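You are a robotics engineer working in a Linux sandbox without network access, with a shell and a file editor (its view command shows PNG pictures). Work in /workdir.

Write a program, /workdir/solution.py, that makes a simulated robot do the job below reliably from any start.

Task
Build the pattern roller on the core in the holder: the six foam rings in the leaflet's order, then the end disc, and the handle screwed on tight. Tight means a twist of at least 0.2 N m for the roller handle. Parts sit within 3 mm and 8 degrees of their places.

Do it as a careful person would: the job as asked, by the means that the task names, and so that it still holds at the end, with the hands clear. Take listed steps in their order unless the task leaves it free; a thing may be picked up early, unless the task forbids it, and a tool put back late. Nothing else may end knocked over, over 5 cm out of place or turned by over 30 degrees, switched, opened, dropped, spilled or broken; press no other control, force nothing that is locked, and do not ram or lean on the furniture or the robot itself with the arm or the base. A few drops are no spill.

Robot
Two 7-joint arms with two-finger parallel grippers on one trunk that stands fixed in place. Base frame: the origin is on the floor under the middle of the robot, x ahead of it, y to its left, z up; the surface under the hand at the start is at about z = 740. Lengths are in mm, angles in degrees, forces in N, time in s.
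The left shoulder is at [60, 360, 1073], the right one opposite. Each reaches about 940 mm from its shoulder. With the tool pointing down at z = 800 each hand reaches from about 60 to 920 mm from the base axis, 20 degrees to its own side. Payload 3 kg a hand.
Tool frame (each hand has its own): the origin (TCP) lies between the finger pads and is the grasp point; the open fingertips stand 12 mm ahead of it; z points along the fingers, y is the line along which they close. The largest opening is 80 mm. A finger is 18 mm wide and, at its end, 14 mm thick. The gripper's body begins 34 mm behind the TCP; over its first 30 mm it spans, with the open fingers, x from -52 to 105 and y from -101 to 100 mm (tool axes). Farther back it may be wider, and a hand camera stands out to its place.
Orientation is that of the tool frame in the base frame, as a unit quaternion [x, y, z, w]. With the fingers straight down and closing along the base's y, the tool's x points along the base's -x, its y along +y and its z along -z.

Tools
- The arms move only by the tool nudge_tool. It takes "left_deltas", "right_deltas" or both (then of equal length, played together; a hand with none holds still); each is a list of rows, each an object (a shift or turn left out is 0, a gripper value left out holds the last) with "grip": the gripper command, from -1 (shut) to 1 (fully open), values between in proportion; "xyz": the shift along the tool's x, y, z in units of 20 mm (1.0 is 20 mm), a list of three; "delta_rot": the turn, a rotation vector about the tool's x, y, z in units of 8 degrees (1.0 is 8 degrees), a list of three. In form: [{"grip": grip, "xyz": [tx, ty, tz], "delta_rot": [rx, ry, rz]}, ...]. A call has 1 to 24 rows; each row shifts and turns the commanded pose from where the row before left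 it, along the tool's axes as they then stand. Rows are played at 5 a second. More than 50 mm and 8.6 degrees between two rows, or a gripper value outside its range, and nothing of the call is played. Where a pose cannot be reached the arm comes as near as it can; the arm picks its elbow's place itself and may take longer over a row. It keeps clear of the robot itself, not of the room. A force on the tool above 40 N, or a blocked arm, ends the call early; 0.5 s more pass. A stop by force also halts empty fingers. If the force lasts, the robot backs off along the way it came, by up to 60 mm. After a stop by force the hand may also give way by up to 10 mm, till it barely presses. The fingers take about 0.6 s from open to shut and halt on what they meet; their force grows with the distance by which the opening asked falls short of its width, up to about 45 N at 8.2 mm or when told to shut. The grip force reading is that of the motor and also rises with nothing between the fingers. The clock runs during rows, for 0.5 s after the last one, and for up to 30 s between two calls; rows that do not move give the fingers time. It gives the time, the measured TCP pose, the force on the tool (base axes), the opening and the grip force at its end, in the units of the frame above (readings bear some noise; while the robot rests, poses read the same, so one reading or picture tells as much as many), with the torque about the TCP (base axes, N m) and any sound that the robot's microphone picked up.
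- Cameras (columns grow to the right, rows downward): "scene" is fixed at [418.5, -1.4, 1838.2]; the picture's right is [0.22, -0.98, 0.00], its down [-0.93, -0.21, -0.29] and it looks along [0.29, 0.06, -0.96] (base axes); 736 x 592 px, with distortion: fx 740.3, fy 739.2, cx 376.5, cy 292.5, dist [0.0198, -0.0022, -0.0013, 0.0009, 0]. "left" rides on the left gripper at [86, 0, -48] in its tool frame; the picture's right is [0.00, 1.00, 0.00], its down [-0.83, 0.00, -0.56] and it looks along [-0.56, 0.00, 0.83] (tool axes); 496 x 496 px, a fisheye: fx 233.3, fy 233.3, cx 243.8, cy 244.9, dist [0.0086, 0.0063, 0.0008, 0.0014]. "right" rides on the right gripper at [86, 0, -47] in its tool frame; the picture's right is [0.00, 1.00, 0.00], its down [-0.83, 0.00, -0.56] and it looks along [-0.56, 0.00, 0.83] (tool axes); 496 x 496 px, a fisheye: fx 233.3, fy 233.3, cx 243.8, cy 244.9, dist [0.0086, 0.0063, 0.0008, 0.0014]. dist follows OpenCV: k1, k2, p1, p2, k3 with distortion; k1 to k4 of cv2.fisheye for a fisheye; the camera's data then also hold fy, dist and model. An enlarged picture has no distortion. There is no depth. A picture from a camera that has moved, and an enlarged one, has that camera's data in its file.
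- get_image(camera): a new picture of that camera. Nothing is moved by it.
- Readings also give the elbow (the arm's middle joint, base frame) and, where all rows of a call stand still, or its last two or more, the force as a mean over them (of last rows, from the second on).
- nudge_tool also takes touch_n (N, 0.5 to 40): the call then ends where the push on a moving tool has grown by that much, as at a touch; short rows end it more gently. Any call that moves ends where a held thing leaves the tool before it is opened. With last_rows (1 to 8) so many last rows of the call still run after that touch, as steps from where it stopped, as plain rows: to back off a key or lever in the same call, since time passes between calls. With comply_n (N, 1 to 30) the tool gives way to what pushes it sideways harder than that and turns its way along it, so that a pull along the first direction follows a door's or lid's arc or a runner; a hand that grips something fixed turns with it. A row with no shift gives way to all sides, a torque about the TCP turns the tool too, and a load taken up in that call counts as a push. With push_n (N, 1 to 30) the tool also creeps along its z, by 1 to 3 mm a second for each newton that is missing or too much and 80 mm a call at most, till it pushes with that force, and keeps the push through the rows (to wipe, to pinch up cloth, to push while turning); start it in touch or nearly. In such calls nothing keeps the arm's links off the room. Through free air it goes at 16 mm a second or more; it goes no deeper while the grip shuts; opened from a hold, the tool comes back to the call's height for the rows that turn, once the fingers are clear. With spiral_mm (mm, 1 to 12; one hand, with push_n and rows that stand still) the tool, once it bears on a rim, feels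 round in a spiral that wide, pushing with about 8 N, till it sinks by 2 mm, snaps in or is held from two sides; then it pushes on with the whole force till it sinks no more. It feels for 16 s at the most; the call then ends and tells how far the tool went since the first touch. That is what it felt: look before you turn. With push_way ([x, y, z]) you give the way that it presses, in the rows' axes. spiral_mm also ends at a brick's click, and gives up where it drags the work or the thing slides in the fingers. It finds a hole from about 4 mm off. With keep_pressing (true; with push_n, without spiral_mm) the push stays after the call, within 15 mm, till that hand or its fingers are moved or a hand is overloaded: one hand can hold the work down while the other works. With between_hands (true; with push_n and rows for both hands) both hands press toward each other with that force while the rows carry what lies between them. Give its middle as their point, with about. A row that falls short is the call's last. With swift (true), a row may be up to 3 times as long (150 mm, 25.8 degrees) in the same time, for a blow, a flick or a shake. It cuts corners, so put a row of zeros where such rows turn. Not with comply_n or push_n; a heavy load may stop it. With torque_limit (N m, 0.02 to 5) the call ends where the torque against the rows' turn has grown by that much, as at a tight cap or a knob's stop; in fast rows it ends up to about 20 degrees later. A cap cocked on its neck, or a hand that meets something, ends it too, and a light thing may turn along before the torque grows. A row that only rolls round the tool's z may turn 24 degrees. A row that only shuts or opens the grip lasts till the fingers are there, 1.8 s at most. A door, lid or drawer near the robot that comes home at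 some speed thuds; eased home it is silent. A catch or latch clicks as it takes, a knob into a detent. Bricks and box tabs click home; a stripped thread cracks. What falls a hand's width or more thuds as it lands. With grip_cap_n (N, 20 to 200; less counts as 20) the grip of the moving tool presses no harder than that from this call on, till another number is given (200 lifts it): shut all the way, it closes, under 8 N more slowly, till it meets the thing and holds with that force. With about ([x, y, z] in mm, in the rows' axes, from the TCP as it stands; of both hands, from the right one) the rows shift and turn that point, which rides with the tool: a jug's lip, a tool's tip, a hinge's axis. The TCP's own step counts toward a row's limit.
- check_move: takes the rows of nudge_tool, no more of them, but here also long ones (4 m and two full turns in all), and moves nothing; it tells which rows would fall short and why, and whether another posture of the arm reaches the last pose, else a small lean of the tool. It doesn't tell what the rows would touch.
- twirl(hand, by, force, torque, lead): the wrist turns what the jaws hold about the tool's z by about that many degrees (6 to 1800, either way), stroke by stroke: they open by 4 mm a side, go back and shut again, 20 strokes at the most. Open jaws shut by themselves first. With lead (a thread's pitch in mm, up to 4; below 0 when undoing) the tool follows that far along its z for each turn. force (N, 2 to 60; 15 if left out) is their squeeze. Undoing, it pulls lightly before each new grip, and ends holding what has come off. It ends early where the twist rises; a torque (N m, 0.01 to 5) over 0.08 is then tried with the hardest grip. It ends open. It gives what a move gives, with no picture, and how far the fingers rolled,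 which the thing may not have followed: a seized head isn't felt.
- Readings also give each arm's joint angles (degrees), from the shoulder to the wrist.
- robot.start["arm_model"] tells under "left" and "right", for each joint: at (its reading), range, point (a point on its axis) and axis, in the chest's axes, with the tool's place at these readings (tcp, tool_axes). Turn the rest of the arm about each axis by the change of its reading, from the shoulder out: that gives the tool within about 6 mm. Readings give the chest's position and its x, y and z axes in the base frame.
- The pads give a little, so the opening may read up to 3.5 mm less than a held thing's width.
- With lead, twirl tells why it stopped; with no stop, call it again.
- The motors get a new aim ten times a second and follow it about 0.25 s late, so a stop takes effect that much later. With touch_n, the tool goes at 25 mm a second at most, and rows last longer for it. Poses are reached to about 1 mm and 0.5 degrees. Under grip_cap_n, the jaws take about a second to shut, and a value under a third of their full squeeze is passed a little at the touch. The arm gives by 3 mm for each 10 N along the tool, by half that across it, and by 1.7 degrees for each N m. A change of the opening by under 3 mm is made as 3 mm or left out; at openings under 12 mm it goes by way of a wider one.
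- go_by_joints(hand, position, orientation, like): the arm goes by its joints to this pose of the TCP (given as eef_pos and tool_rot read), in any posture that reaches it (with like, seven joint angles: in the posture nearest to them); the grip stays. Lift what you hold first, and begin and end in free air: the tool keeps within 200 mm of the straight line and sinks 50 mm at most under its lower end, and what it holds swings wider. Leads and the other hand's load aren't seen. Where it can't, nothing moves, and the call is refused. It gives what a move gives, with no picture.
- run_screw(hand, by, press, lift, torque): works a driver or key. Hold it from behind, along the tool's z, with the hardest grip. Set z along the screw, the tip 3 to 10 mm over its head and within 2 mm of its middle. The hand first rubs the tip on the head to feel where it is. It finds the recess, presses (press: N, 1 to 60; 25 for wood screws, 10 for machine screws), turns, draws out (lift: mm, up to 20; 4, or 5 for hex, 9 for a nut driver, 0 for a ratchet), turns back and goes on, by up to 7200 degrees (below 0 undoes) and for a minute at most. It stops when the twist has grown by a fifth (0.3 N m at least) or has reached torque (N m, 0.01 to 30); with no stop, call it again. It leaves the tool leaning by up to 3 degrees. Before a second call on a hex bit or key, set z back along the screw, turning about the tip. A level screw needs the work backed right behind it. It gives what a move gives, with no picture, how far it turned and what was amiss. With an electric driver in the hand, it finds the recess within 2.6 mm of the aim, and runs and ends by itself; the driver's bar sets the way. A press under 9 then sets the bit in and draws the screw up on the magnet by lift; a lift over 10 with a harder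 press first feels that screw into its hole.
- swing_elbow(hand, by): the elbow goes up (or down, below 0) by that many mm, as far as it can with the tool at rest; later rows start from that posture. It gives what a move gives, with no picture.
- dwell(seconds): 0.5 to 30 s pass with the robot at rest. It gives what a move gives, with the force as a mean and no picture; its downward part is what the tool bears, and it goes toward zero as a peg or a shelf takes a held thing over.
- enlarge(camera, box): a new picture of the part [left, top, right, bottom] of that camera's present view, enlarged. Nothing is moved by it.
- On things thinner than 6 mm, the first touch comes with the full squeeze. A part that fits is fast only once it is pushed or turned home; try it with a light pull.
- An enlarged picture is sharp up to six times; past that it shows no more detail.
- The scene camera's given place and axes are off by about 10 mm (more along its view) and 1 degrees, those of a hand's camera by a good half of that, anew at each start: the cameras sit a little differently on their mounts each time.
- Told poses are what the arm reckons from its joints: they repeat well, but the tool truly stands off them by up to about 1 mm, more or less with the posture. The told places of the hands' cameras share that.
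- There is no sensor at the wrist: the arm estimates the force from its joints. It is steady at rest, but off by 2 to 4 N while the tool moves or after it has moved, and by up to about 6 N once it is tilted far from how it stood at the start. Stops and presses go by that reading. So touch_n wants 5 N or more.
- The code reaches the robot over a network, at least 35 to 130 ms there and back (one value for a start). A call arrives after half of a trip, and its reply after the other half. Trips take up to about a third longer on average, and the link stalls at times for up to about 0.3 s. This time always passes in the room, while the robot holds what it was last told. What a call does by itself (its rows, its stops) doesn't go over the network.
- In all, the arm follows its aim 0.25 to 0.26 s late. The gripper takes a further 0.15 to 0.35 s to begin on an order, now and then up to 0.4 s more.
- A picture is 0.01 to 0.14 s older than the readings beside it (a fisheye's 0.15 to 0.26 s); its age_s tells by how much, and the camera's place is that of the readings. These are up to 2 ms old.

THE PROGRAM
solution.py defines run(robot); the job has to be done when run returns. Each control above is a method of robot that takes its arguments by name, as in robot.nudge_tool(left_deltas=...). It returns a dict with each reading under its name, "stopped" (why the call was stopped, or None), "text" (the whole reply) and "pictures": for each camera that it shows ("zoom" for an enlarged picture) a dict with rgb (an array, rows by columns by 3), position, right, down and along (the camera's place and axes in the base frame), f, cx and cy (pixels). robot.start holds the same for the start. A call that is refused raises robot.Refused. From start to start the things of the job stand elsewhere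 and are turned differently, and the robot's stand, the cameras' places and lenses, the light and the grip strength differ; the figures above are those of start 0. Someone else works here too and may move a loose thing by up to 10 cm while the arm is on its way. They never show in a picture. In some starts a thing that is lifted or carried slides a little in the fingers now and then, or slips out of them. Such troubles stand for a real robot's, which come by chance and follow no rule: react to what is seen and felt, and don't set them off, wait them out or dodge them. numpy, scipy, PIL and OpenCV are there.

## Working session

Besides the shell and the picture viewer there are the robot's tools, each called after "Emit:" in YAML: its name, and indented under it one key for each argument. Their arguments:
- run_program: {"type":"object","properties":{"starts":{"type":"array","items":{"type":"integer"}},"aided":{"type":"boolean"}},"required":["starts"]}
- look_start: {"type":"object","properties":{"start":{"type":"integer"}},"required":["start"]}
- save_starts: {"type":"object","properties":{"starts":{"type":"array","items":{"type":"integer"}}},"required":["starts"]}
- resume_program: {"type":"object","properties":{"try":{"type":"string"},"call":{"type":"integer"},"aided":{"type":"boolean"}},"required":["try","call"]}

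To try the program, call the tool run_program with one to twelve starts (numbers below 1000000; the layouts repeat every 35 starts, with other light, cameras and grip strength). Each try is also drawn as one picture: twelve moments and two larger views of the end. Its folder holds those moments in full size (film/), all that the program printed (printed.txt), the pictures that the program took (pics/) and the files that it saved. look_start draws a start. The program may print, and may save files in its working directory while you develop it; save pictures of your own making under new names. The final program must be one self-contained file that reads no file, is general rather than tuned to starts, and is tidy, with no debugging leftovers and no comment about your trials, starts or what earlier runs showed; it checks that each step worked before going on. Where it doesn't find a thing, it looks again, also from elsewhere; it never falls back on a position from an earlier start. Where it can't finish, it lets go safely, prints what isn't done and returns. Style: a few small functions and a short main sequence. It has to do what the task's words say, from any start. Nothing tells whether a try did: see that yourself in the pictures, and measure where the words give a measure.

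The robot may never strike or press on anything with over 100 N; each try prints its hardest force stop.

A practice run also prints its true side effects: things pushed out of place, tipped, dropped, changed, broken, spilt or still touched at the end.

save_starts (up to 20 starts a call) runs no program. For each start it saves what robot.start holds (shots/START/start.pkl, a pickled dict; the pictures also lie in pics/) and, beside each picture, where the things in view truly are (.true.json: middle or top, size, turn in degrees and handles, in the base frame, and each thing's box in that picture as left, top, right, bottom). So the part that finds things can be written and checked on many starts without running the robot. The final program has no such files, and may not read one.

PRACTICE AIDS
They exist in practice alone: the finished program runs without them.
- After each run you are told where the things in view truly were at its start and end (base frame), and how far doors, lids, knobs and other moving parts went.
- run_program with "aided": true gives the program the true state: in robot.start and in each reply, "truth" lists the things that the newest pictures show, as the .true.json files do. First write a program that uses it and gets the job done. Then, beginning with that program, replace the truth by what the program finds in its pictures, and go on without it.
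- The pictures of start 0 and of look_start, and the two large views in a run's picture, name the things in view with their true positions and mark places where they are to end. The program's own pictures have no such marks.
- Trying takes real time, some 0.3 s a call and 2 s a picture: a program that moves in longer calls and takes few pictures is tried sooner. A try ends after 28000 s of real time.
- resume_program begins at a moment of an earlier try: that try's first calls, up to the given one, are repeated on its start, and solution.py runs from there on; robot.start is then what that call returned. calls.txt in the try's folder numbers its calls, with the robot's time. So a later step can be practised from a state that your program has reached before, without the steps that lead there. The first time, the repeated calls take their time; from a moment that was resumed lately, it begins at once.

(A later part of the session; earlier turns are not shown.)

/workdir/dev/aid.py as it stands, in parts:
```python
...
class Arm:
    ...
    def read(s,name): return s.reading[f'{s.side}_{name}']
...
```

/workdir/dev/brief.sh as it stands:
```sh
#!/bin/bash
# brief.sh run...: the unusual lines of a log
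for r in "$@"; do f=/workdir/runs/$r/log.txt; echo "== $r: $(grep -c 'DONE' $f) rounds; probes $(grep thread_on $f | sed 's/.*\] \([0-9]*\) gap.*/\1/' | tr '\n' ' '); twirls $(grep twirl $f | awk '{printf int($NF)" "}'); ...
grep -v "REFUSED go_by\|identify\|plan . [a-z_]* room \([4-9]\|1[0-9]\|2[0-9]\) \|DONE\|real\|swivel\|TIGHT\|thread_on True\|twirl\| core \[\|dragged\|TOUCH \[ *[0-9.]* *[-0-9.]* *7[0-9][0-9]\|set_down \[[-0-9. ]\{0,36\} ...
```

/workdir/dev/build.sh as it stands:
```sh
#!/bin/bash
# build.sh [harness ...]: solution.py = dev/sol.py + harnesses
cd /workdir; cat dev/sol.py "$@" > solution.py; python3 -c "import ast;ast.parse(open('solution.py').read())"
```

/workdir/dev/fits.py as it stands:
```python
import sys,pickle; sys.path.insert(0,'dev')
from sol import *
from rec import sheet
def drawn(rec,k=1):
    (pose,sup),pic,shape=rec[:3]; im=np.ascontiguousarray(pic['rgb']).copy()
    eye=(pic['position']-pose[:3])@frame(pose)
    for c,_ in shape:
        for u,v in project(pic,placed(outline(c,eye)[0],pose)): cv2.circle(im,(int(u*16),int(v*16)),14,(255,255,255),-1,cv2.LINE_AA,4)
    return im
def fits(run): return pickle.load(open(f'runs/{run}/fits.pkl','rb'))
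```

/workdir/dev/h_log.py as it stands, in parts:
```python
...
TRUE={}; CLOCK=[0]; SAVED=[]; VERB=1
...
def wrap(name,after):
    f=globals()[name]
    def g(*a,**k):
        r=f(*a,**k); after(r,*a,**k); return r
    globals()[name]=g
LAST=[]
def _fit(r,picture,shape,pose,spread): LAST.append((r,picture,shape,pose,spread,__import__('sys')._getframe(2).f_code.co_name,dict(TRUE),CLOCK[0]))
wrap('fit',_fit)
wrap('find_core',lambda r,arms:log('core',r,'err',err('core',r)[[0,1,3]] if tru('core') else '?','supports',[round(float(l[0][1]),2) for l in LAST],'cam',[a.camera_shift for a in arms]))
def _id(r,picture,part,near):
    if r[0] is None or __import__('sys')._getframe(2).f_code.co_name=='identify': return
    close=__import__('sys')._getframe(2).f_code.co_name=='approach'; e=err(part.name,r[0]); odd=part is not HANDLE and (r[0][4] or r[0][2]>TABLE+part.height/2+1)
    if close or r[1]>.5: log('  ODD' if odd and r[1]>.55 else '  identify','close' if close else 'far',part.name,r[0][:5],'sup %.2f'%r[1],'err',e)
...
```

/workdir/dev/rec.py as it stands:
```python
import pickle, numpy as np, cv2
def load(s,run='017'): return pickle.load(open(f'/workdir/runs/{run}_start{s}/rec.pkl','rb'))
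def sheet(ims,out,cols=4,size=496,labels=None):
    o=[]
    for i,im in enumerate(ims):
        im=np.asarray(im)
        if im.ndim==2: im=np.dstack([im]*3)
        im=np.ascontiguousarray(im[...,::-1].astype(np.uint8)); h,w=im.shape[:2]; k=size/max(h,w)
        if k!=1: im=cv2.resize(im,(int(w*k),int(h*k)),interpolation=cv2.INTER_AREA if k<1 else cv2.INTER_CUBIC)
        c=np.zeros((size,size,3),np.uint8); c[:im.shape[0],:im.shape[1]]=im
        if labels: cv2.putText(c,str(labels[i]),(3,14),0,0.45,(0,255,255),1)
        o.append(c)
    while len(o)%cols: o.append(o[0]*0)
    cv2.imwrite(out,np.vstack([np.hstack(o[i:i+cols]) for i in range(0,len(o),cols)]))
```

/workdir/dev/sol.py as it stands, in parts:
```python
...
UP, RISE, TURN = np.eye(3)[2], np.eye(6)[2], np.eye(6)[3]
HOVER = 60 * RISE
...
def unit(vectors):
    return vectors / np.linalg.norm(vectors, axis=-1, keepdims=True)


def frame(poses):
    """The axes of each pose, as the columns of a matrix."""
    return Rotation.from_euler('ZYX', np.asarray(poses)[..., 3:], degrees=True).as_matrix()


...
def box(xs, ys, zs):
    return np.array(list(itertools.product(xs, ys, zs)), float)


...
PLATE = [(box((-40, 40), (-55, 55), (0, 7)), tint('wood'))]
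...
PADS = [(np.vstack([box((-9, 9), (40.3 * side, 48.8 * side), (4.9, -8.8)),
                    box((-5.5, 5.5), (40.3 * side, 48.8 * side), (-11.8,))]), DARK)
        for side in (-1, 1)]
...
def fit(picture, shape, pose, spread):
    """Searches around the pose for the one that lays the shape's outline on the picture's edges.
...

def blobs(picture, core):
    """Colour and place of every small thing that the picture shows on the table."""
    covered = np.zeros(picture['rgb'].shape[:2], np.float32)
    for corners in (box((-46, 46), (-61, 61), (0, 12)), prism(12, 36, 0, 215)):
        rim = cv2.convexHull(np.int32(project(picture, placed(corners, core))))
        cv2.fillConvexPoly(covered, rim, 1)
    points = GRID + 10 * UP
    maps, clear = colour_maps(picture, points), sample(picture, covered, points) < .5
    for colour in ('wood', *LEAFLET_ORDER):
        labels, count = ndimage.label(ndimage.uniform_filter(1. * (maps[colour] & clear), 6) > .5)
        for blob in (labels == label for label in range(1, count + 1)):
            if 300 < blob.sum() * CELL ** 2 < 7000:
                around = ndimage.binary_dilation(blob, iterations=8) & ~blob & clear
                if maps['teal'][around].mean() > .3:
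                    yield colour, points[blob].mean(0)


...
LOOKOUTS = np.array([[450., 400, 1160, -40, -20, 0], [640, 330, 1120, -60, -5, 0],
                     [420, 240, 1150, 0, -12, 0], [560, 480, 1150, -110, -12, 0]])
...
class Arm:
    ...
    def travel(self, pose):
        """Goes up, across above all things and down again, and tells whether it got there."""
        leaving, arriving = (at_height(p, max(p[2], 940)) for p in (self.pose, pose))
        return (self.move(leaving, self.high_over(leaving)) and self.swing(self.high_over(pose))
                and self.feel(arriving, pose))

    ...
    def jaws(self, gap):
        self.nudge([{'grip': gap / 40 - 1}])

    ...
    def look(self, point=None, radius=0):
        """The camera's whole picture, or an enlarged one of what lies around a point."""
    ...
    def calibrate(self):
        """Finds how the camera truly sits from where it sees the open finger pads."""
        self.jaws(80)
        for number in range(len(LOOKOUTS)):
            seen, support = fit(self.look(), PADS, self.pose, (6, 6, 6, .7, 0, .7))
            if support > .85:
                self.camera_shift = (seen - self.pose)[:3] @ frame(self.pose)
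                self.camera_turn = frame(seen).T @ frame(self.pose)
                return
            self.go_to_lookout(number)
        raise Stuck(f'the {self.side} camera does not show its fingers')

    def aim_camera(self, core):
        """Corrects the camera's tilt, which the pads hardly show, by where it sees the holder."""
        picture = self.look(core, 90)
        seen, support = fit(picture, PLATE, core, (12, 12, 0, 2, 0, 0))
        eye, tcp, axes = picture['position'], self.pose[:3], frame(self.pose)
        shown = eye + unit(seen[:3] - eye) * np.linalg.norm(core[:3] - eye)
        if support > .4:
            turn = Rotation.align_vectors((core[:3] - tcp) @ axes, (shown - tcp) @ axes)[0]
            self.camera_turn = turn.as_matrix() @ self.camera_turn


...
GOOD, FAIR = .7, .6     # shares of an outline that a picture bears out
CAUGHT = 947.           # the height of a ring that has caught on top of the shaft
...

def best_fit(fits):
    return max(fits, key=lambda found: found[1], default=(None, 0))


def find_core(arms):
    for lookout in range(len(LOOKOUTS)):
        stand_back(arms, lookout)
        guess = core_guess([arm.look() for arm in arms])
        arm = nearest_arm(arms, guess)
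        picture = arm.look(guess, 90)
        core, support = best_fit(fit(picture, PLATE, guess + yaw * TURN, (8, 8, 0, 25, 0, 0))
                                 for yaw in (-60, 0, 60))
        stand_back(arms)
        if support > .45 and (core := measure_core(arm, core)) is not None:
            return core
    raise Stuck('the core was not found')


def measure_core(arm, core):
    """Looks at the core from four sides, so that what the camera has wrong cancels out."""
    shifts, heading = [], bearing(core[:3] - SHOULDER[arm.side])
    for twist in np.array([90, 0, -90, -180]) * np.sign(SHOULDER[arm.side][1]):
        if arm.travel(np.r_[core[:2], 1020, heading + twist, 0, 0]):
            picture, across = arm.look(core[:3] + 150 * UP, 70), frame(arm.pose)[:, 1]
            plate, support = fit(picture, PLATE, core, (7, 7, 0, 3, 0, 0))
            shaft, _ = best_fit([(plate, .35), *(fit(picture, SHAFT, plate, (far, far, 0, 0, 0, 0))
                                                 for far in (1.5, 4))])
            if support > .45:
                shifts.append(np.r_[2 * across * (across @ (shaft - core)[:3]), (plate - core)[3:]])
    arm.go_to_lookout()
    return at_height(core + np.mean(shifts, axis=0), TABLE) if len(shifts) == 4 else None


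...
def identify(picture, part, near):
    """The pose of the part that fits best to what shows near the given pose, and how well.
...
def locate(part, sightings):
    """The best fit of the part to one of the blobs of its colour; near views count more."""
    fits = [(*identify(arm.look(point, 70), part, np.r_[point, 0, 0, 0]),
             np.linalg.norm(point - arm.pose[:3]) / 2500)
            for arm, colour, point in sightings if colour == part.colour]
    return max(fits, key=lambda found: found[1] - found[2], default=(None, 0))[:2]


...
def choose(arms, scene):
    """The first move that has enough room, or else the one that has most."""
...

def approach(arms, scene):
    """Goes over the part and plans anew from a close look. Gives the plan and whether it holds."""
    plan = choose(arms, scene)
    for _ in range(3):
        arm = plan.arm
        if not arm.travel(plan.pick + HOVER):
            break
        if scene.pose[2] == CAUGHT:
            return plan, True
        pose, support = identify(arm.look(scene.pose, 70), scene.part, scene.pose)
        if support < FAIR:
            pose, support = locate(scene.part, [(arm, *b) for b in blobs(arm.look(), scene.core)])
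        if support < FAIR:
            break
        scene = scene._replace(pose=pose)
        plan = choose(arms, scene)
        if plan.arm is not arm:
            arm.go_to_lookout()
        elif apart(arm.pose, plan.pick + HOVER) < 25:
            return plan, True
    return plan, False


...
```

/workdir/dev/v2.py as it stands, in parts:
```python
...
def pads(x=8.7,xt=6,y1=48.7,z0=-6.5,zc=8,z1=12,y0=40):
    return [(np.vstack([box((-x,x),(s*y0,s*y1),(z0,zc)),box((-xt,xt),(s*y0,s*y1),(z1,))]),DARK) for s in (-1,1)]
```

```bash
cd /workdir && python3 - <<'E'
s=open('dev/sol.py').read()
def rep(a,b):
    global s
    assert s.count(a)==1,(s.count(a),a); s=s.replace(a,b)
rep('''        """Finds how the camera truly sits from where it sees the open finger pads."""
        self.jaws(80)
        for number in range(len(LOOKOUTS)):
            seen, support = fit(self.look(), PADS, self.pose, (6, 6, 6, .7, 0, .7))
            if support > .85:
                self.camera_shift = (seen - self.pose)[:3] @ frame(self.pose)
                self.camera_turn = frame(seen).T @ frame(self.pose)
                return
''','''        """Finds the camera's true place and its roll from where it sees the open finger pads."""
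        self.jaws(80)
        for number in range(len(LOOKOUTS)):
            picture, axes = self.look(), frame(self.pose)
            seen, support = fit(picture, PADS, self.pose, (6, 6, 6, .7, 0, .7))
            if support > .85:
                sight = unit(self.pose[:3] - picture['position']) @ axes
                roll = Rotation.from_matrix(frame(seen).T @ axes).as_rotvec() @ sight
                self.camera_shift = (seen - self.pose)[:3] @ axes
                self.camera_turn = Rotation.from_rotvec(roll * sight).as_matrix()
                return
''')
rep('''    plan = choose(arms, scene)
    for _ in range(3):
        arm = plan.arm
        if not arm.travel(plan.pick + HOVER):
            break
        if scene.pose[2] == CAUGHT:
            return plan, True
        pose, support = identify(arm.look(scene.pose, 70), scene.part, scene.pose)
        if support < FAIR:
            pose, support = locate(scene.part, [(arm, *b) for b in blobs(arm.look(), scene.core)])
        if support < FAIR:
            break
        scene = scene._replace(pose=pose)
''','''    plan = choose(arms, scene)
    for _ in range(3):
        arm = plan.arm
        if not arm.travel(plan.pick + HOVER):
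            break
        if scene.pose[2] == CAUGHT:
            return plan, True
        pose, support = close_look(arm, scene)
        if support < FAIR:
            break
        shift = np.r_[(pose - scene.pose)[:2], 0, 0, 0, 0]
        if plan.action is drag and np.linalg.norm(shift) < 4:
            return plan._replace(pick=plan.pick + shift, put=plan.put + shift), True
        scene = scene._replace(pose=pose)
''')
rep('''def approach(arms, scene):
''','''def close_look(arm, scene):
    """Finds the part from above it, even if an open finger hides it or it has been moved."""
    first = identify(arm.look(scene.pose, 70), scene.part, scene.pose)
    if first[1] > GOOD:
        return first
    arm.jaws(0)
    second = locate(scene.part, [(arm, *blob) for blob in blobs(arm.look(), scene.core)])
    arm.jaws(80)
    return best_fit([first, second])


def approach(arms, scene):
''')
open('dev/sol.py','w').write(s)
E
cat > tmp/t18.py <<'E'
# multi-start plate fits on the saved close/aim pictures, from displaced starts
import sys,glob,time; sys.path.insert(0,'dev')
from fits import *
np.set_printoptions(suppress=True,precision=1,linewidth=200)
rng=np.random.default_rng(1)
res={}
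for run in sorted(glob.glob('runs/04[04]_*')):
    try: F=fits(run[5:])
    except Exception: continue
    for f in F:
        if f[5] in('measure_core','aim_camera') and len(f[2])==1 and f[2][0][0][:,2].max()<10:
            (ref,sup),pic,shape,pose,spread=f[:5]
            if sup<.45: print(run,f[5],'low',sup,pose,ref); continue
            for d in (10,20,30):
                a=rng.uniform(0,6.3); st=ref+np.r_[d*np.cos(a),d*np.sin(a),0,rng.normal(0,2),0,0]
                p,s=fit(pic,PLATE,st,spread); res.setdefault((f[5],d,'single'),[]).append(np.linalg.norm((p-ref)[:2])<4)
                p,s=best_fit(fit(pic,PLATE,st+np.r_[sh,0,0,0],(7,7,0,3,0,0)) for sh in box(*[(0,-18,18)]*2,[0])); res.setdefault((f[5],d,'multi'),[]).append(np.linalg.norm((p-ref)[:2])<4)
                if not res[(f[5],d,'multi')][-1]: print(run,f[5],d,'%.2f %.2f'%(sup,s),p-ref)
for k in sorted(res): print(k,np.mean(res[k]),len(res[k]))
E
time python3 tmp/t18.py
```

```text
runs/044_start134 measure_core low 0.125 [733.7  21.4 740.   -2.9   0.    0. ] [728.4  18.7 740.   -9.6   0.    0. ]
runs/044_start134 measure_core low 0.2 [733.7  21.4 740.   -2.9   0.    0. ] [732.5  -2.6 740.   -4.4   0.    0. ]
runs/044_start134 measure_core low 0.15 [734.1  35.7 740.   -2.5   0.    0. ] [732.5  -2.7 740.   -7.6   0.    0. ]
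runs/044_start134 measure_core 10 0.45 0.78 [ 1.7 26.6  0.  -0.1  0.   0. ]
runs/044_start134 measure_core 20 0.45 0.47 [ -1.9 -25.7   0.   -0.3   0.    0. ]
runs/044_start134 measure_core 30 0.45 0.72 [ 1.4 26.7  0.   0.3  0.   0. ]
runs/044_start134 measure_core low 0.425 [753.5  13.  740.   -2.8   0.    0. ] [753.5  23.5 740.   -2.7   0.    0. ]
runs/044_start134 measure_core low 0.4 [753.5  13.  740.   -2.8   0.    0. ] [763.5  -3.3 740.   -6.4   0.    0. ]
runs/044_start134 measure_core low 0.325 [758.  -13.5 740.   -0.3   0.    0. ] [759.9 -14.5 740.   -2.8   0.    0. ]
runs/044_start134 measure_core 30 0.45 0.75 [ 1.  52.9  0.   2.1  0.   0. ]
runs/044_start134 measure_core low 0.375 [758.  -13.5 740.   -0.3   0.    0. ] [759.3 -12.1 740.   -1.8   0.    0. ]
runs/044_start134 measure_core low 0.425 [758.  -13.5 740.   -0.3   0.    0. ] [760.2  -9.7 740.   -2.8   0.    0. ]
('aim_camera', 10, 'multi') 1.0 30
('aim_camera', 10, 'single') 0.9666666666666667 30
('aim_camera', 20, 'multi') 1.0 30
('aim_camera', 20, 'single') 0.9666666666666667 30
('aim_camera', 30, 'multi') 1.0 30
('aim_camera', 30, 'single') 1.0 30
('measure_core', 10, 'multi') 0.9852941176470589 68
('measure_core', 10, 'single') 0.9852941176470589 68
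('measure_core', 20, 'multi') 0.9852941176470589 68
('measure_core', 20, 'single') 0.9852941176470589 68
('measure_core', 30, 'multi') 0.9705882352941176 68
('measure_core', 30, 'single') 0.9264705882352942 68
real	1m49.457s
user	1m48.867s
sys	0m0.679s
```

```bash
cd /workdir && cat > tmp/t19.py <<'E'
import sys,glob; sys.path.insert(0,'dev')
from fits import *
from PIL import Image
np.set_printoptions(suppress=True,precision=1,linewidth=200)
ims=[]
for f in fits('044_start134'):
    if len(f[2])==1 and f[2][0][0][:,2].max()<10:
        c=[t for k,t in f[6].items() if 'core' in k]
        print(f[5],round(f[7]),f[0][0],'%.2f'%f[0][1],'from',f[3],'cam',f[1]['position'],c and (c[0]['centre'],c[0]['yaw']))
        if f[5]=='measure_core': ims.append(cv2.resize(drawn(f),(380,380)))
while len(ims)%4: ims.append(0*ims[0])
Image.fromarray(np.vstack([np.hstack(ims[i:i+4]) for i in range(0,min(12,len(ims)),4)])).save('tmp/a.png')
E
python3 tmp/t19.py
```

```text
<genexpr> 12 [733.7  21.4 740.   -2.9   0.    0. ] 0.68 from [738.  18. 740. -60.   0.   0.] cam [ 379.   470.5 1179.6] ([760.0, 50.0, 852.0], -90.0)
<genexpr> 12 [733.7  21.4 740.   -2.8   0.    0. ] 0.68 from [738.  18. 740.   0.   0.   0.] cam [ 379.   470.5 1179.6] ([760.0, 50.0, 852.0], -90.0)
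<genexpr> 12 [733.8  21.5 740.   -2.4   0.    0. ] 0.68 from [738.  18. 740.  60.   0.   0.] cam [ 379.   470.5 1179.6] ([760.0, 50.0, 852.0], -90.0)
measure_core 23 [728.4  18.7 740.   -9.6   0.    0. ] 0.12 from [733.7  21.4 740.   -2.9   0.    0. ] cam [ 687.2  -54.2 1073.2] ([760.0, 50.0, 852.0], -90.0)
measure_core 31 [757.5  38.8 740.   -2.8   0.    0. ] 0.85 from [733.7  21.4 740.   -2.9   0.    0. ] cam [ 659.    67.5 1073.6] ([760.0, 50.0, 852.0], -90.0)
measure_core 39 [754.6  53.5 740.   -2.9   0.    0. ] 0.65 from [733.7  21.4 740.   -2.9   0.    0. ] cam [ 781.3   95.6 1073.1] ([760.0, 50.0, 852.0], -90.0)
measure_core 47 [732.5  -2.6 740.   -4.4   0.    0. ] 0.20 from [733.7  21.4 740.   -2.9   0.    0. ] cam [ 809.5  -27.1 1072.6] ([760.0, 50.0, 852.0], -90.0)
<genexpr> 64 [734.1  35.7 740.   -2.5   0.    0. ] 0.72 from [746.  14. 740. -60.   0.   0.] cam [ 601.6  413.6 1165.6] ([760.0, 50.0, 852.0], -90.0)
<genexpr> 64 [734.   35.7 740.   -2.6   0.    0. ] 0.72 from [746.  14. 740.   0.   0.   0.] cam [ 601.6  413.6 1165.6] ([760.0, 50.0, 852.0], -90.0)
<genexpr> 64 [734.   35.7 740.   -2.6   0.    0. ] 0.72 from [746.  14. 740.  60.   0.   0.] cam [ 601.6  413.6 1165.6] ([760.0, 50.0, 852.0], -90.0)
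measure_core 83 [770.7  42.5 740.   -2.7   0.    0. ] 0.75 from [734.1  35.7 740.   -2.5   0.    0. ] cam [ 689.1  -40.8 1074. ] ([760.0, 50.0, 852.0], -90.0)
measure_core 92 [756.9  38.9 740.   -2.8   0.    0. ] 0.85 from [734.1  35.7 740.   -2.5   0.    0. ] cam [ 658.3   80.3 1072.5] ([760.0, 50.0, 852.0], -90.0)
measure_core 100 [753.9  52.4 740.   -2.8   0.    0. ] 0.78 from [734.1  35.7 740.   -2.5   0.    0. ] cam [ 780.7  110.  1073. ] ([760.0, 50.0, 852.0], -90.0)
measure_core 108 [732.5  -2.7 740.   -7.6   0.    0. ] 0.15 from [734.1  35.7 740.   -2.5   0.    0. ] cam [ 810.9  -10.9 1072.2] ([760.0, 50.0, 852.0], -90.0)
<genexpr> 125 [752.3  13.3 740.  -70.5   0.    0. ] 0.23 from [726.  30. 740. -60.   0.   0.] cam [ 323.1  247.7 1182.6] ([760.0, 50.0, 852.0], -90.0)
<genexpr> 125 [753.5  13.  740.   -2.8   0.    0. ] 0.68 from [726.  30. 740.   0.   0.   0.] cam [ 323.1  247.7 1182.6] ([760.0, 50.0, 852.0], -90.0)
<genexpr> 125 [737.9  29.7 740.   86.8   0.    0. ] 0.33 from [726.  30. 740.  60.   0.   0.] cam [ 323.1  247.7 1182.6] ([760.0, 50.0, 852.0], -90.0)
measure_core 146 [770.5  16.6 740.   -3.3   0.    0. ] 0.45 from [753.5  13.  740.   -2.8   0.    0. ] cam [ 706.8  -62.2 1072.8] ([760.0, 50.0, 852.0], -90.0)
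measure_core 154 [757.8  40.  740.   -3.    0.    0. ] 0.88 from [753.5  13.  740.   -2.8   0.    0. ] cam [ 678.9   58.5 1072.6] ([760.0, 50.0, 852.0], -90.0)
measure_core 162 [753.5  23.5 740.   -2.7   0.    0. ] 0.42 from [753.5  13.  740.   -2.8   0.    0. ] cam [ 801.6   87.5 1072.9] ([760.0, 50.0, 852.0], -90.0)
measure_core 170 [763.5  -3.3 740.   -6.4   0.    0. ] 0.40 from [753.5  13.  740.   -2.8   0.    0. ] cam [ 829.2  -34.6 1072.9] ([760.0, 50.0, 852.0], -90.0)
<genexpr> 187 [758.  -13.5 740.   -0.3   0.    0. ] 0.47 from [742. -18. 740. -60.   0.   0.] cam [ 589.  -562.5 1172.4] ([760.0, 50.0, 852.0], -90.0)
<genexpr> 187 [758.  -13.5 740.   -0.4   0.    0. ] 0.47 from [742. -18. 740.   0.   0.   0.] cam [ 589.  -562.5 1172.4] ([760.0, 50.0, 852.0], -90.0)
<genexpr> 187 [758.  -13.5 740.   -0.3   0.    0. ] 0.47 from [742. -18. 740.  60.   0.   0.] cam [ 589.  -562.5 1172.4] ([760.0, 50.0, 852.0], -90.0)
measure_core 207 [759.9 -14.5 740.   -2.8   0.    0. ] 0.33 from [758.  -13.5 740.   -0.3   0.    0. ] cam [ 723.4   58.5 1060.8] ([760.0, 50.0, 852.0], -90.0)
measure_core 215 [758.5  -3.4 740.   -1.9   0.    0. ] 0.45 from [758.  -13.5 740.   -0.3   0.    0. ] cam [ 686.2  -49.2 1060.4] ([760.0, 50.0, 852.0], -90.0)
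measure_core 224 [759.3 -12.1 740.   -1.8   0.    0. ] 0.38 from [758.  -13.5 740.   -0.3   0.    0. ] cam [ 792.9  -86.4 1060.2] ([760.0, 50.0, 852.0], -90.0)
measure_core 232 [760.2  -9.7 740.   -2.8   0.    0. ] 0.42 from [758.  -13.5 740.   -0.3   0.    0. ] cam [ 829.9   20.6 1060.9] ([760.0, 50.0, 852.0], -90.0)
```

View /workdir/tmp/a.png

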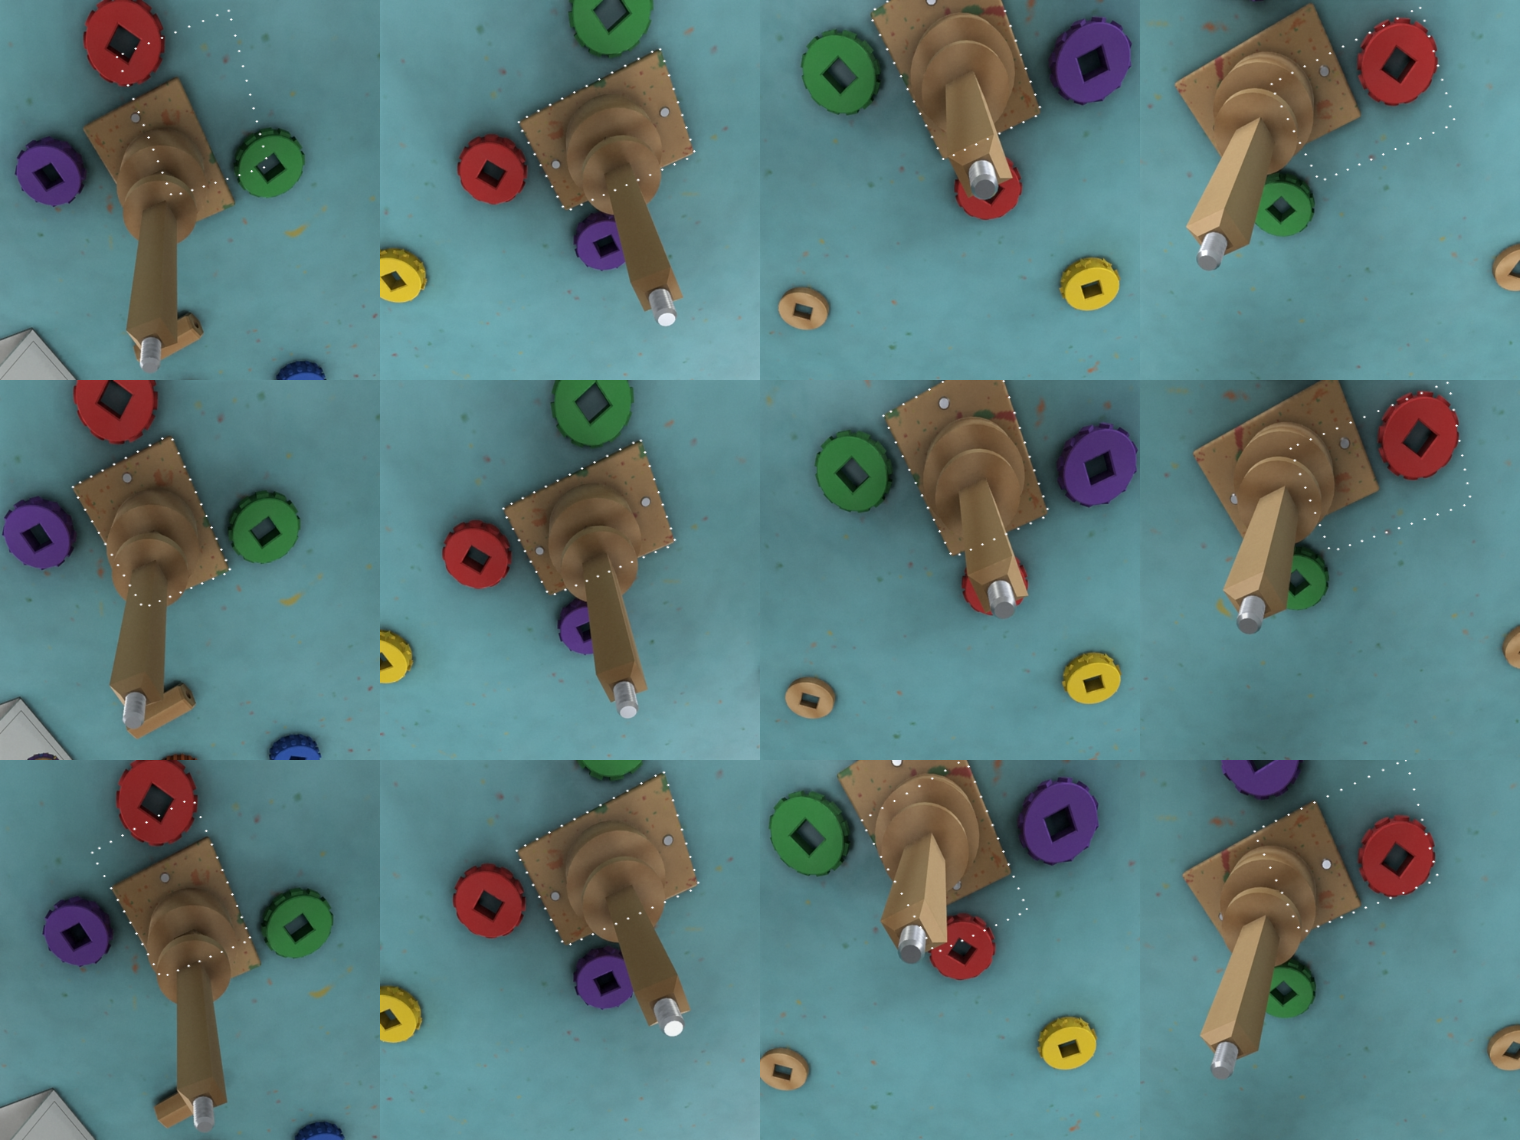

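```bash
cd /workdir && python3 - <<'E'
s=open('dev/sol.py').read()
def rep(a,b):
    global s
    assert s.count(a)==1,(s.count(a),a); s=s.replace(a,b)
rep('''def best_fit(fits):
    return max(fits, key=lambda found: found[1], default=(None, 0))


''','')
rep('''def blobs(picture, core):
''','''def best_fit(fits):
    return max(fits, key=lambda found: found[1], default=(None, 0))


def fit_plate(picture, near, turn):
    """Fits the holder's plate from several places, since a ring beside it can mislead one fit."""
    return best_fit(fit(picture, PLATE, near + np.r_[shift, 0, 0, 0], (7, 7, 0, turn, 0, 0))
                    for shift in box(*[(0, -20, 20)] * 2, [0]))


def blobs(picture, core):
''')
rep("seen, support = fit(picture, PLATE, core, (12, 12, 0, 2, 0, 0))","seen, support = fit_plate(picture, core, 2)")
rep('''        core, support = best_fit(fit(picture, PLATE, guess + yaw * TURN, (8, 8, 0, 25, 0, 0))
                                 for yaw in (-60, 0, 60))
''','''        core, support = best_fit(fit_plate(picture, guess + yaw * TURN, 25) for yaw in (-60, 0, 60))
''')
rep("plate, support = fit(picture, PLATE, core, (7, 7, 0, 3, 0, 0))","plate, support = fit_plate(picture, core, 3)")
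open('dev/sol.py','w').write(s)
h=open('dev/h_log.py').read()
h=h.replace("wrap('fit',_fit)","wrap('fit',_fit)\n_fp=fit_plate\ndef fit_plate(picture,near,turn):\n    n=len(LAST); r=_fp(picture,near,turn); del LAST[n:]; LAST.append((r,picture,PLATE,near,(7,7,0,turn,0,0),__import__('sys')._getframe(1).f_code.co_name,dict(TRUE),CLOCK[0])); return r")
h=h.replace("f_code.co_name=='approach'","f_code.co_name=='close_look'")
open('dev/h_log.py','w').write(h)
E
awk 'length>100' dev/sol.py; dev/build.sh dev/h_log.py; cp dev/sol.py dev/sol_v9.py
```

```text
(no output)
```

Emit:
run_program:
  starts: [134,130,106,107,108,109,112,113,114,115,118,119]
  aided: true

```text
start 134: the program ran to its end; ended at 899 s after 452 calls; force stops 1, the hardest at 40 N; side effects: none; picture: runs/045_start134/film.png
truly, at the start (base frame, mm): dotted foam ring middle [742.0, -41.0, 749.0], turned 121.0 degrees; barred foam ring middle [862.0, 311.0, 749.0], turned -15.0 degrees; starred foam ring middle [789.0, -172.0, 749.0], turned 177.0 degrees; chequered foam ring middle [684.0, 82.0, 749.0], turned -76.0 degrees; speckled foam ring middle [736.0, 336.0, 749.0], turned 145.0 degrees; diamond foam ring middle [840.0, 13.0, 749.0], turned 1.0 degrees; end disc middle [530.0, -80.0, 745.0], turned 133.0 degrees; roller handle middle [837.0, 211.0, 753.0], turned 11.0 degrees; roller core middle [760.0, 50.0, 852.0], turned -90.0 degrees
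truly, at the end (base frame, mm): dotted foam ring middle [760.0, 49.0, 837.0], turned 90.0 degrees; barred foam ring middle [760.0, 50.0, 855.0], turned 0.0 degrees; starred foam ring middle [760.0, 50.0, 873.0], turned 180.0 degrees; chequered foam ring middle [760.0, 50.0, 891.0], turned -90.0 degrees; speckled foam ring middle [760.0, 49.0, 909.0], turned 180.0 degrees; diamond foam ring middle [760.0, 50.0, 927.0], turned -91.0 degrees; end disc middle [760.0, 50.0, 941.0], turned 179.0 degrees; roller handle middle [760.0, 50.0, 981.0], turned -26.0 degrees

start 130: the program ran to its end; ended at 842 s after 407 calls; force stops 0; side effects: none; picture: runs/045_start130/film.png
truly, at the start (base frame, mm): dotted foam ring middle [673.0, -96.0, 749.0], turned 163.0 degrees; barred foam ring middle [725.0, 548.0, 749.0], turned -26.0 degrees; starred foam ring middle [545.0, 102.0, 749.0], turned 6.0 degrees; chequered foam ring middle [623.0, 482.0, 749.0], turned 108.0 degrees; speckled foam ring middle [732.0, 328.0, 749.0], turned -173.0 degrees; diamond foam ring middle [895.0, 145.0, 749.0], turned -30.0 degrees; end disc middle [602.0, 194.0, 745.0], turned -30.0 degrees; roller handle middle [509.0, 360.0, 753.0], turned 54.0 degrees
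truly, at the end (base frame, mm): dotted foam ring middle [710.0, 150.0, 837.0], turned -179.0 degrees; barred foam ring middle [710.0, 150.0, 855.0], turned -89.0 degrees; starred foam ring middle [710.0, 150.0, 873.0], turned 1.0 degrees; chequered foam ring middle [710.0, 150.0, 891.0], turned 91.0 degrees; speckled foam ring middle [710.0, 150.0, 909.0], turned -179.0 degrees; diamond foam ring middle [710.0, 150.0, 927.0], turned -89.0 degrees; end disc middle [710.0, 150.0, 941.0], turned 1.0 degrees; roller handle middle [710.0, 150.0, 981.0], turned -25.0 degrees

start 106: the program ran to its end; ended at 777 s after 387 calls; force stops 0; side effects: none; picture: runs/045_start106/film.png
truly, at the start (base frame, mm): dotted foam ring middle [663.0, -240.0, 749.0], turned -162.0 degrees; barred foam ring middle [574.0, 182.0, 749.0], turned 122.0 degrees; starred foam ring middle [625.0, 18.0, 749.0], turned 79.0 degrees; chequered foam ring middle [797.0, 31.0, 749.0], turned -48.0 degrees; speckled foam ring middle [748.0, 474.0, 749.0], turned 23.0 degrees; diamond foam ring middle [605.0, -152.0, 749.0], turned 151.0 degrees; end disc middle [736.0, 150.0, 745.0], turned -134.0 degrees; roller handle middle [676.0, 386.0, 753.0], turned 79.0 degrees; roller core middle [660.0, 100.0, 852.0], turned -90.0 degrees
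truly, at the end (base frame, mm): dotted foam ring middle [660.0, 100.0, 837.0], turned 178.0 degrees; barred foam ring middle [660.0, 100.0, 855.0], turned 178.0 degrees; starred foam ring middle [660.0, 100.0, 873.0], turned -2.0 degrees; chequered foam ring middle [660.0, 100.0, 891.0], turned -2.0 degrees; speckled foam ring middle [660.0, 100.0, 909.0], turned 87.0 degrees; diamond foam ring middle [660.0, 100.0, 927.0], turned 177.0 degrees; end disc middle [660.0, 100.0, 941.0], turned -93.0 degrees; roller handle middle [660.0, 100.0, 981.0], turned -28.0 degrees

start 107: the program ran to its end; ended at 659 s after 329 calls; force stops 0; side effects: none; picture: runs/045_start107/film.png
truly, at the start (base frame, mm): dotted foam ring middle [631.0, -75.0, 749.0], turned -167.0 degrees; barred foam ring middle [795.0, -4.0, 749.0], turned 28.0 degrees; starred foam ring middle [768.0, 172.0, 749.0], turned -76.0 degrees; chequered foam ring middle [562.0, 38.0, 749.0], turned -78.0 degrees; speckled foam ring middle [568.0, 333.0, 749.0], turned -87.0 degrees; diamond foam ring middle [756.0, -278.0, 749.0], turned -78.0 degrees; end disc middle [629.0, 193.0, 745.0], turned 1.0 degrees; roller handle middle [781.0, 261.0, 753.0], turned -149.0 degrees; roller core middle [660.0, 50.0, 852.0], turned -90.0 degrees
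truly, at the end (base frame, mm): dotted foam ring middle [660.0, 50.0, 837.0], turned 177.0 degrees; barred foam ring middle [660.0, 50.0, 855.0], turned -93.0 degrees; starred foam ring middle [660.0, 50.0, 873.0], turned -93.0 degrees; chequered foam ring middle [660.0, 50.0, 891.0], turned -93.0 degrees; speckled foam ring middle [660.0, 50.0, 909.0], turned -93.0 degrees; diamond foam ring middle [660.0, 50.0, 927.0], turned -94.0 degrees; end disc middle [660.0, 50.0, 941.0], turned -4.0 degrees; roller handle middle [660.0, 50.0, 981.0], turned -24.0 degrees

start 108: the program ran to its end; ended at 762 s after 369 calls; force stops 0; side effects: none; picture: runs/045_start108/film.png
truly, at the start (base frame, mm): dotted foam ring middle [553.0, 168.0, 749.0], turned -175.0 degrees; barred foam ring middle [727.0, -22.0, 749.0], turned -150.0 degrees; starred foam ring middle [785.0, 67.0, 749.0], turned 27.0 degrees; chequered foam ring middle [745.0, 373.0, 749.0], turned 48.0 degrees; speckled foam ring middle [469.0, 140.0, 749.0], turned -35.0 degrees; diamond foam ring middle [632.0, -187.0, 749.0], turned 95.0 degrees; end disc middle [494.0, -115.0, 745.0], turned 100.0 degrees; roller handle middle [659.0, 259.0, 753.0], turned -98.0 degrees; roller core middle [660.0, 150.0, 852.0], turned -90.0 degrees
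truly, at the end (base frame, mm): dotted foam ring middle [660.0, 150.0, 837.0], turned 177.0 degrees; barred foam ring middle [660.0, 150.0, 855.0], turned 177.0 degrees; starred foam ring middle [660.0, 150.0, 873.0], turned -3.0 degrees; chequered foam ring middle [660.0, 150.0, 891.0], turned 87.0 degrees; speckled foam ring middle [660.0, 150.0, 909.0], turned -3.0 degrees; diamond foam ring middle [660.0, 150.0, 927.0], turned -93.0 degrees; end disc middle [660.0, 150.0, 941.0], turned 87.0 degrees; roller handle middle [660.0, 150.0, 981.0], turned -32.0 degrees

start 109: the program ran to its end; ended at 821 s after 409 calls; force stops 0; side effects: none; picture: runs/045_start109/film.png
truly, at the start (base frame, mm): dotted foam ring middle [552.0, -149.0, 749.0], turned 156.0 degrees; barred foam ring middle [677.0, 257.0, 749.0], turned -172.0 degrees; starred foam ring middle [670.0, -185.0, 749.0], turned -169.0 degrees; chequered foam ring middle [770.0, 243.0, 749.0], turned 14.0 degrees; speckled foam ring middle [655.0, 411.0, 749.0], turned -118.0 degrees; diamond foam ring middle [671.0, -35.0, 749.0], turned -102.0 degrees; end disc middle [836.0, 25.0, 745.0], turned 165.0 degrees; roller handle middle [609.0, 187.0, 753.0], turned 102.0 degrees; roller core middle [660.0, 50.0, 852.0], turned -90.0 degrees
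truly, at the end (base frame, mm): dotted foam ring middle [660.0, 50.0, 837.0], turned 177.0 degrees; barred foam ring middle [660.0, 50.0, 855.0], turned 87.0 degrees; starred foam ring middle [660.0, 50.0, 873.0], turned -93.0 degrees; chequered foam ring middle [660.0, 50.0, 891.0], turned -3.0 degrees; speckled foam ring middle [660.0, 50.0, 909.0], turned -93.0 degrees; diamond foam ring middle [660.0, 50.0, 927.0], turned 177.0 degrees; end disc middle [660.0, 50.0, 941.0], turned 177.0 degrees; roller handle middle [660.0, 50.0, 981.0], turned -29.0 degrees

start 112: the program ran to its end; ended at 751 s after 376 calls; force stops 0; side effects: none; picture: runs/045_start112/film.png
truly, at the start (base frame, mm): dotted foam ring middle [518.0, 43.0, 749.0], turned 50.0 degrees; barred foam ring middle [799.0, 74.0, 749.0], turned -128.0 degrees; starred foam ring middle [764.0, -46.0, 749.0], turned 103.0 degrees; chequered foam ring middle [683.0, 355.0, 749.0], turned -137.0 degrees; speckled foam ring middle [564.0, -97.0, 749.0], turned -151.0 degrees; diamond foam ring middle [817.0, -138.0, 749.0], turned -8.0 degrees; end disc middle [708.0, -225.0, 745.0], turned 41.0 degrees; roller handle middle [578.0, 248.0, 753.0], turned 124.0 degrees; roller core middle [660.0, 0.0, 852.0], turned -90.0 degrees
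truly, at the end (base frame, mm): dotted foam ring middle [660.0, -1.0, 837.0], turned 91.0 degrees; barred foam ring middle [660.0, 0.0, 855.0], turned -179.0 degrees; starred foam ring middle [660.0, 0.0, 873.0], turned -179.0 degrees; chequered foam ring middle [660.0, -1.0, 891.0], turned -179.0 degrees; speckled foam ring middle [660.0, 0.0, 909.0], turned -180.0 degrees; diamond foam ring middle [660.0, 0.0, 927.0], turned 0.0 degrees; end disc middle [660.0, 0.0, 941.0], turned 0.0 degrees; roller handle middle [660.0, 0.0, 981.0], turned -29.0 degrees

start 113: the program ran to its end; ended at 796 s after 381 calls; force stops 0; side effects: none; picture: runs/045_start113/film.png
truly, at the start (base frame, mm): dotted foam ring middle [650.0, -254.0, 749.0], turned -47.0 degrees; barred foam ring middle [763.0, -169.0, 749.0], turned 25.0 degrees; starred foam ring middle [827.0, 78.0, 749.0], turned 101.0 degrees; chequered foam ring middle [565.0, 32.0, 749.0], turned -153.0 degrees; speckled foam ring middle [746.0, 292.0, 749.0], turned 110.0 degrees; diamond foam ring middle [621.0, -154.0, 749.0], turned 177.0 degrees; end disc middle [804.0, -65.0, 745.0], turned -29.0 degrees; roller handle middle [791.0, 170.0, 753.0], turned -47.0 degrees; roller core middle [710.0, 50.0, 852.0], turned -90.0 degrees
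truly, at the end (base frame, mm): dotted foam ring middle [710.0, 50.0, 837.0], turned -90.0 degrees; barred foam ring middle [710.0, 50.0, 855.0], turned 0.0 degrees; starred foam ring middle [710.0, 50.0, 873.0], turned 90.0 degrees; chequered foam ring middle [710.0, 50.0, 891.0], turned 180.0 degrees; speckled foam ring middle [710.0, 50.0, 909.0], turned 89.0 degrees; diamond foam ring middle [710.0, 50.0, 927.0], turned 179.0 degrees; end disc middle [710.0, 50.0, 941.0], turned -1.0 degrees; roller handle middle [710.0, 50.0, 981.0], turned -25.0 degrees

start 114: the program ran to its end; ended at 687 s after 335 calls; force stops 0; side effects: none; picture: runs/045_start114/film.png
truly, at the start (base frame, mm): dotted foam ring middle [741.0, 91.0, 749.0], turned -101.0 degrees; barred foam ring middle [614.0, -126.0, 749.0], turned -130.0 degrees; starred foam ring middle [648.0, -209.0, 749.0], turned -173.0 degrees; chequered foam ring middle [796.0, -102.0, 749.0], turned -112.0 degrees; speckled foam ring middle [649.0, 106.0, 749.0], turned -161.0 degrees; diamond foam ring middle [921.0, -234.0, 749.0], turned -112.0 degrees; end disc middle [616.0, -311.0, 745.0], turned 81.0 degrees; roller handle middle [755.0, 222.0, 753.0], turned -165.0 degrees; roller core middle [710.0, 0.0, 852.0], turned -90.0 degrees
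truly, at the end (base frame, mm): dotted foam ring middle [710.0, 0.0, 837.0], turned 1.0 degrees; barred foam ring middle [710.0, 0.0, 855.0], turned -91.0 degrees; starred foam ring middle [710.0, 0.0, 873.0], turned -90.0 degrees; chequered foam ring middle [710.0, 0.0, 891.0], turned -90.0 degrees; speckled foam ring middle [710.0, 0.0, 909.0], turned -90.0 degrees; diamond foam ring middle [710.0, 0.0, 927.0], turned -90.0 degrees; end disc middle [710.0, 0.0, 941.0], turned 0.0 degrees; roller handle middle [710.0, 0.0, 981.0], turned -34.0 degrees

start 115: the program ran to its end; ended at 863 s after 447 calls; force stops 0; side effects: none; picture: runs/045_start115/film.png
truly, at the start (base frame, mm): dotted foam ring middle [575.0, 42.0, 749.0], turned -51.0 degrees; barred foam ring middle [715.0, 269.0, 749.0], turned 57.0 degrees; starred foam ring middle [768.0, 57.0, 749.0], turned -10.0 degrees; chequered foam ring middle [746.0, 175.0, 749.0], turned 63.0 degrees; speckled foam ring middle [782.0, 416.0, 749.0], turned -99.0 degrees; diamond foam ring middle [675.0, -147.0, 749.0], turned 154.0 degrees; end disc middle [670.0, -41.0, 745.0], turned -38.0 degrees; roller handle middle [591.0, 189.0, 753.0], turned 178.0 degrees; roller core middle [660.0, 100.0, 852.0], turned -90.0 degrees
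truly, at the end (base frame, mm): dotted foam ring middle [660.0, 100.0, 837.0], turned -3.0 degrees; barred foam ring middle [660.0, 100.0, 855.0], turned 87.0 degrees; starred foam ring middle [660.0, 100.0, 873.0], turned -2.0 degrees; chequered foam ring middle [660.0, 100.0, 891.0], turned 87.0 degrees; speckled foam ring middle [660.0, 100.0, 909.0], turned -93.0 degrees; diamond foam ring middle [660.0, 100.0, 927.0], turned 87.0 degrees; end disc middle [660.0, 100.0, 941.0], turned -3.0 degrees; roller handle middle [660.0, 100.0, 981.0], turned -29.0 degrees

start 118: the program ran to its end; ended at 746 s after 375 calls; force stops 0; side effects: none; picture: runs/045_start118/film.png
truly, at the start (base frame, mm): dotted foam ring middle [625.0, -82.0, 749.0], turned 157.0 degrees; barred foam ring middle [676.0, 406.0, 749.0], turned -12.0 degrees; starred foam ring middle [786.0, 41.0, 749.0], turned 8.0 degrees; chequered foam ring middle [565.0, 55.0, 749.0], turned -2.0 degrees; speckled foam ring middle [530.0, 248.0, 749.0], turned -91.0 degrees; diamond foam ring middle [497.0, -169.0, 749.0], turned -11.0 degrees; end disc middle [678.0, 190.0, 745.0], turned -48.0 degrees; roller handle middle [693.0, 302.0, 753.0], turned 117.0 degrees; roller core middle [660.0, 50.0, 852.0], turned -90.0 degrees
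truly, at the end (base frame, mm): dotted foam ring middle [660.0, 50.0, 837.0], turned 87.0 degrees; barred foam ring middle [660.0, 50.0, 855.0], turned -3.0 degrees; starred foam ring middle [660.0, 50.0, 873.0], turned 87.0 degrees; chequered foam ring middle [660.0, 50.0, 891.0], turned -3.0 degrees; speckled foam ring middle [660.0, 50.0, 909.0], turned -93.0 degrees; diamond foam ring middle [660.0, 50.0, 927.0], turned -3.0 degrees; end disc middle [660.0, 50.0, 941.0], turned -93.0 degrees; roller handle middle [660.0, 50.0, 981.0], turned -26.0 degrees

start 119: the program ran to its end; ended at 714 s after 355 calls; force stops 0; side effects: none; picture: runs/045_start119/film.png
truly, at the start (base frame, mm): dotted foam ring middle [644.0, -395.0, 749.0], turned -72.0 degrees; barred foam ring middle [756.0, 218.0, 749.0], turned 155.0 degrees; starred foam ring middle [630.0, -87.0, 749.0], turned 133.0 degrees; chequered foam ring middle [768.0, -44.0, 749.0], turned -39.0 degrees; speckled foam ring middle [589.0, 153.0, 749.0], turned 26.0 degrees; diamond foam ring middle [590.0, -282.0, 749.0], turned 168.0 degrees; end disc middle [682.0, -255.0, 745.0], turned -140.0 degrees; roller handle middle [787.0, 105.0, 753.0], turned 171.0 degrees; roller core middle [660.0, 0.0, 852.0], turned -90.0 degrees
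truly, at the end (base frame, mm): dotted foam ring middle [660.0, 0.0, 837.0], turned -91.0 degrees; barred foam ring middle [660.0, 0.0, 855.0], turned 179.0 degrees; starred foam ring middle [660.0, 0.0, 873.0], turned -1.0 degrees; chequered foam ring middle [660.0, 0.0, 891.0], turned -1.0 degrees; speckled foam ring middle [660.0, 0.0, 909.0], turned -1.0 degrees; diamond foam ring middle [660.0, 0.0, 927.0], turned 179.0 degrees; end disc middle [660.0, 0.0, 941.0], turned 178.0 degrees; roller handle middle [660.0, 0.0, 981.0], turned -22.0 degrees
```

```bash
cd /workdir; N=12 dev/brief.sh $(cd runs; ls -d 045_*)
```

```text
== 045_start106: 11 rounds; probes 1 1 1 1 5 5 4 4 ; twirls 1140 364 44 ; 0 drags; 0 refused; core err [ 1.4 -1.4 -0.4];  777 real 644 s
 285 approach FAILED blue ring
== 045_start107: 10 rounds; probes 1 2 1 1 1 1 1 1 ; twirls 1130 322 42 ; 0 drags; 0 refused; core err [ 1.1 0. -0.4];  659 real 557 s
== 045_start108: 11 rounds; probes 1 1 2 3 1 2 1 1 ; twirls 1140 351 44 ; 0 drags; 0 refused; core err [ 0.8 -0.9 -0. ];  762 real 617 s
 557 nudge_tool left {'touch_n': 8} -> TOUCH [433.7 -66.4 800. ] F [-1.3 -0.5 0.3] 
== 045_start109: 12 rounds; probes 1 1 1 3 1 1 1 4 ; twirls 1130 364 44 ; 1 drags; 0 refused; core err [ 1. -0.9 -0.3];  821 real 703 s
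 162 nudge_tool left {'touch_n': 8} -> the held thing left the tool [487.7 -10. 957.9] F [ 1.1 1. -0.1] 
 452 ODD close end disc [837. 25.2 762. 0. 0. ] sup 0.65 err [ 1. 0.2 17. 15. ]
 454 ODD far end disc [836.9 26.7 762. 0. 0. ] sup 0.57 err [ 0.9 1.7 17. 15. ]
== 045_start112: 11 rounds; probes 1 1 1 1 1 1 1 9 ; twirls 970 492 2 ; 0 drags; 0 refused; core err [-0.4 -0.2 0.6];  751 real 643 s
== 045_start113: 12 rounds; probes 1 1 1 1 1 1 1 3 ; twirls 1130 364 102 ; 1 drags; 0 refused; core err [ 0.5 -0.7 -0.4];  796 real 658 s
== 045_start114: 10 rounds; probes 4 1 2 1 1 1 1 1 ; twirls 1130 364 8 ; 0 drags; 0 refused; core err [-0.3 0.1 0. ];  687 real 570 s
== 045_start115: 12 rounds; probes 2 4 4 1 1 4 16 1 ; twirls 1120 332 2 ; 0 drags; 0 refused; core err [1.7 0.7 0.6];  863 real 705 s
 445 nudge_tool right {} -> the held thing left the tool [ 669.8 -42.3 1079.8] F [ 1.3 -1.1 0.2] 
 670 nudge_tool left {'touch_n': 8} -> TOUCH [432.4 -66.3 800.7] F [1.5 1.1 0.6] 
== 045_start118: 10 rounds; probes 7 1 1 1 1 6 6 1 ; twirls 1140 312 2 ; 0 drags; 0 refused; core err [-0.4 1. 0. ];  746 real 643 s
== 045_start119: 10 rounds; probes 1 1 4 1 1 5 1 1 ; twirls 970 498 42 ; 0 drags; 0 refused; core err [-0.2 -1.5 0.1];  714 real 603 s
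 245 ODD close green ring [746.2 -63. 766. 0. 0. ] sup 0.65 err [12.2 32. 17. 38. ]
== 045_start130: 13 rounds; probes 1 1 1 1 1 1 1 1 ; twirls 1120 364 2 ; 2 drags; 0 refused; core err [0.6 0.2 0.1];  842 real 705 s
 138 plan l move_over room 3 pick [726, 548, 755, 65, 20, 0] put [487, -10, 755, 2, 20, 0]
 176 set_down [ 1.8 -0.8 0.2 0.2 0. 0.1] gap 52.1
 390 plan l drag room -6 pick [851, 153, 763, 80, 24, -8] put [800, 134, 763, 50, 24, -8]
== 045_start134: 14 rounds; probes 1 1 2 1 5 3 1 1 ; twirls 1120 364 8 ; 1 drags; 0 refused; core err [ 0.9 -1.1 0.1];  899 real 734 s
 189 nudge_tool right {} -> the force on the tool passed its limit at 40 N (the readings are from after the stop) [ 790.2 -171.8 754.2] F [ 0.6 1.1 -1.4] 
 189 take FAILED [ 0.2 -0.4 -0.2 0.3 0.5 -0.3] gap 63.8
 226 nudge_tool right {} -> the held thing left the tool [ 790.1 -172.6 1080.4] F [ 0.2 -0.7 -0.9] 
 533 ODD far end disc [812.2 193.5 762. 0. 0. ] sup 0.65 err [282.2 273.5 17. -43. ]
 689 nudge_tool right {'touch_n': 8} -> TOUCH [433.1 -10.7 801.4] F [ 0.3 2.6 -0.4] 
```

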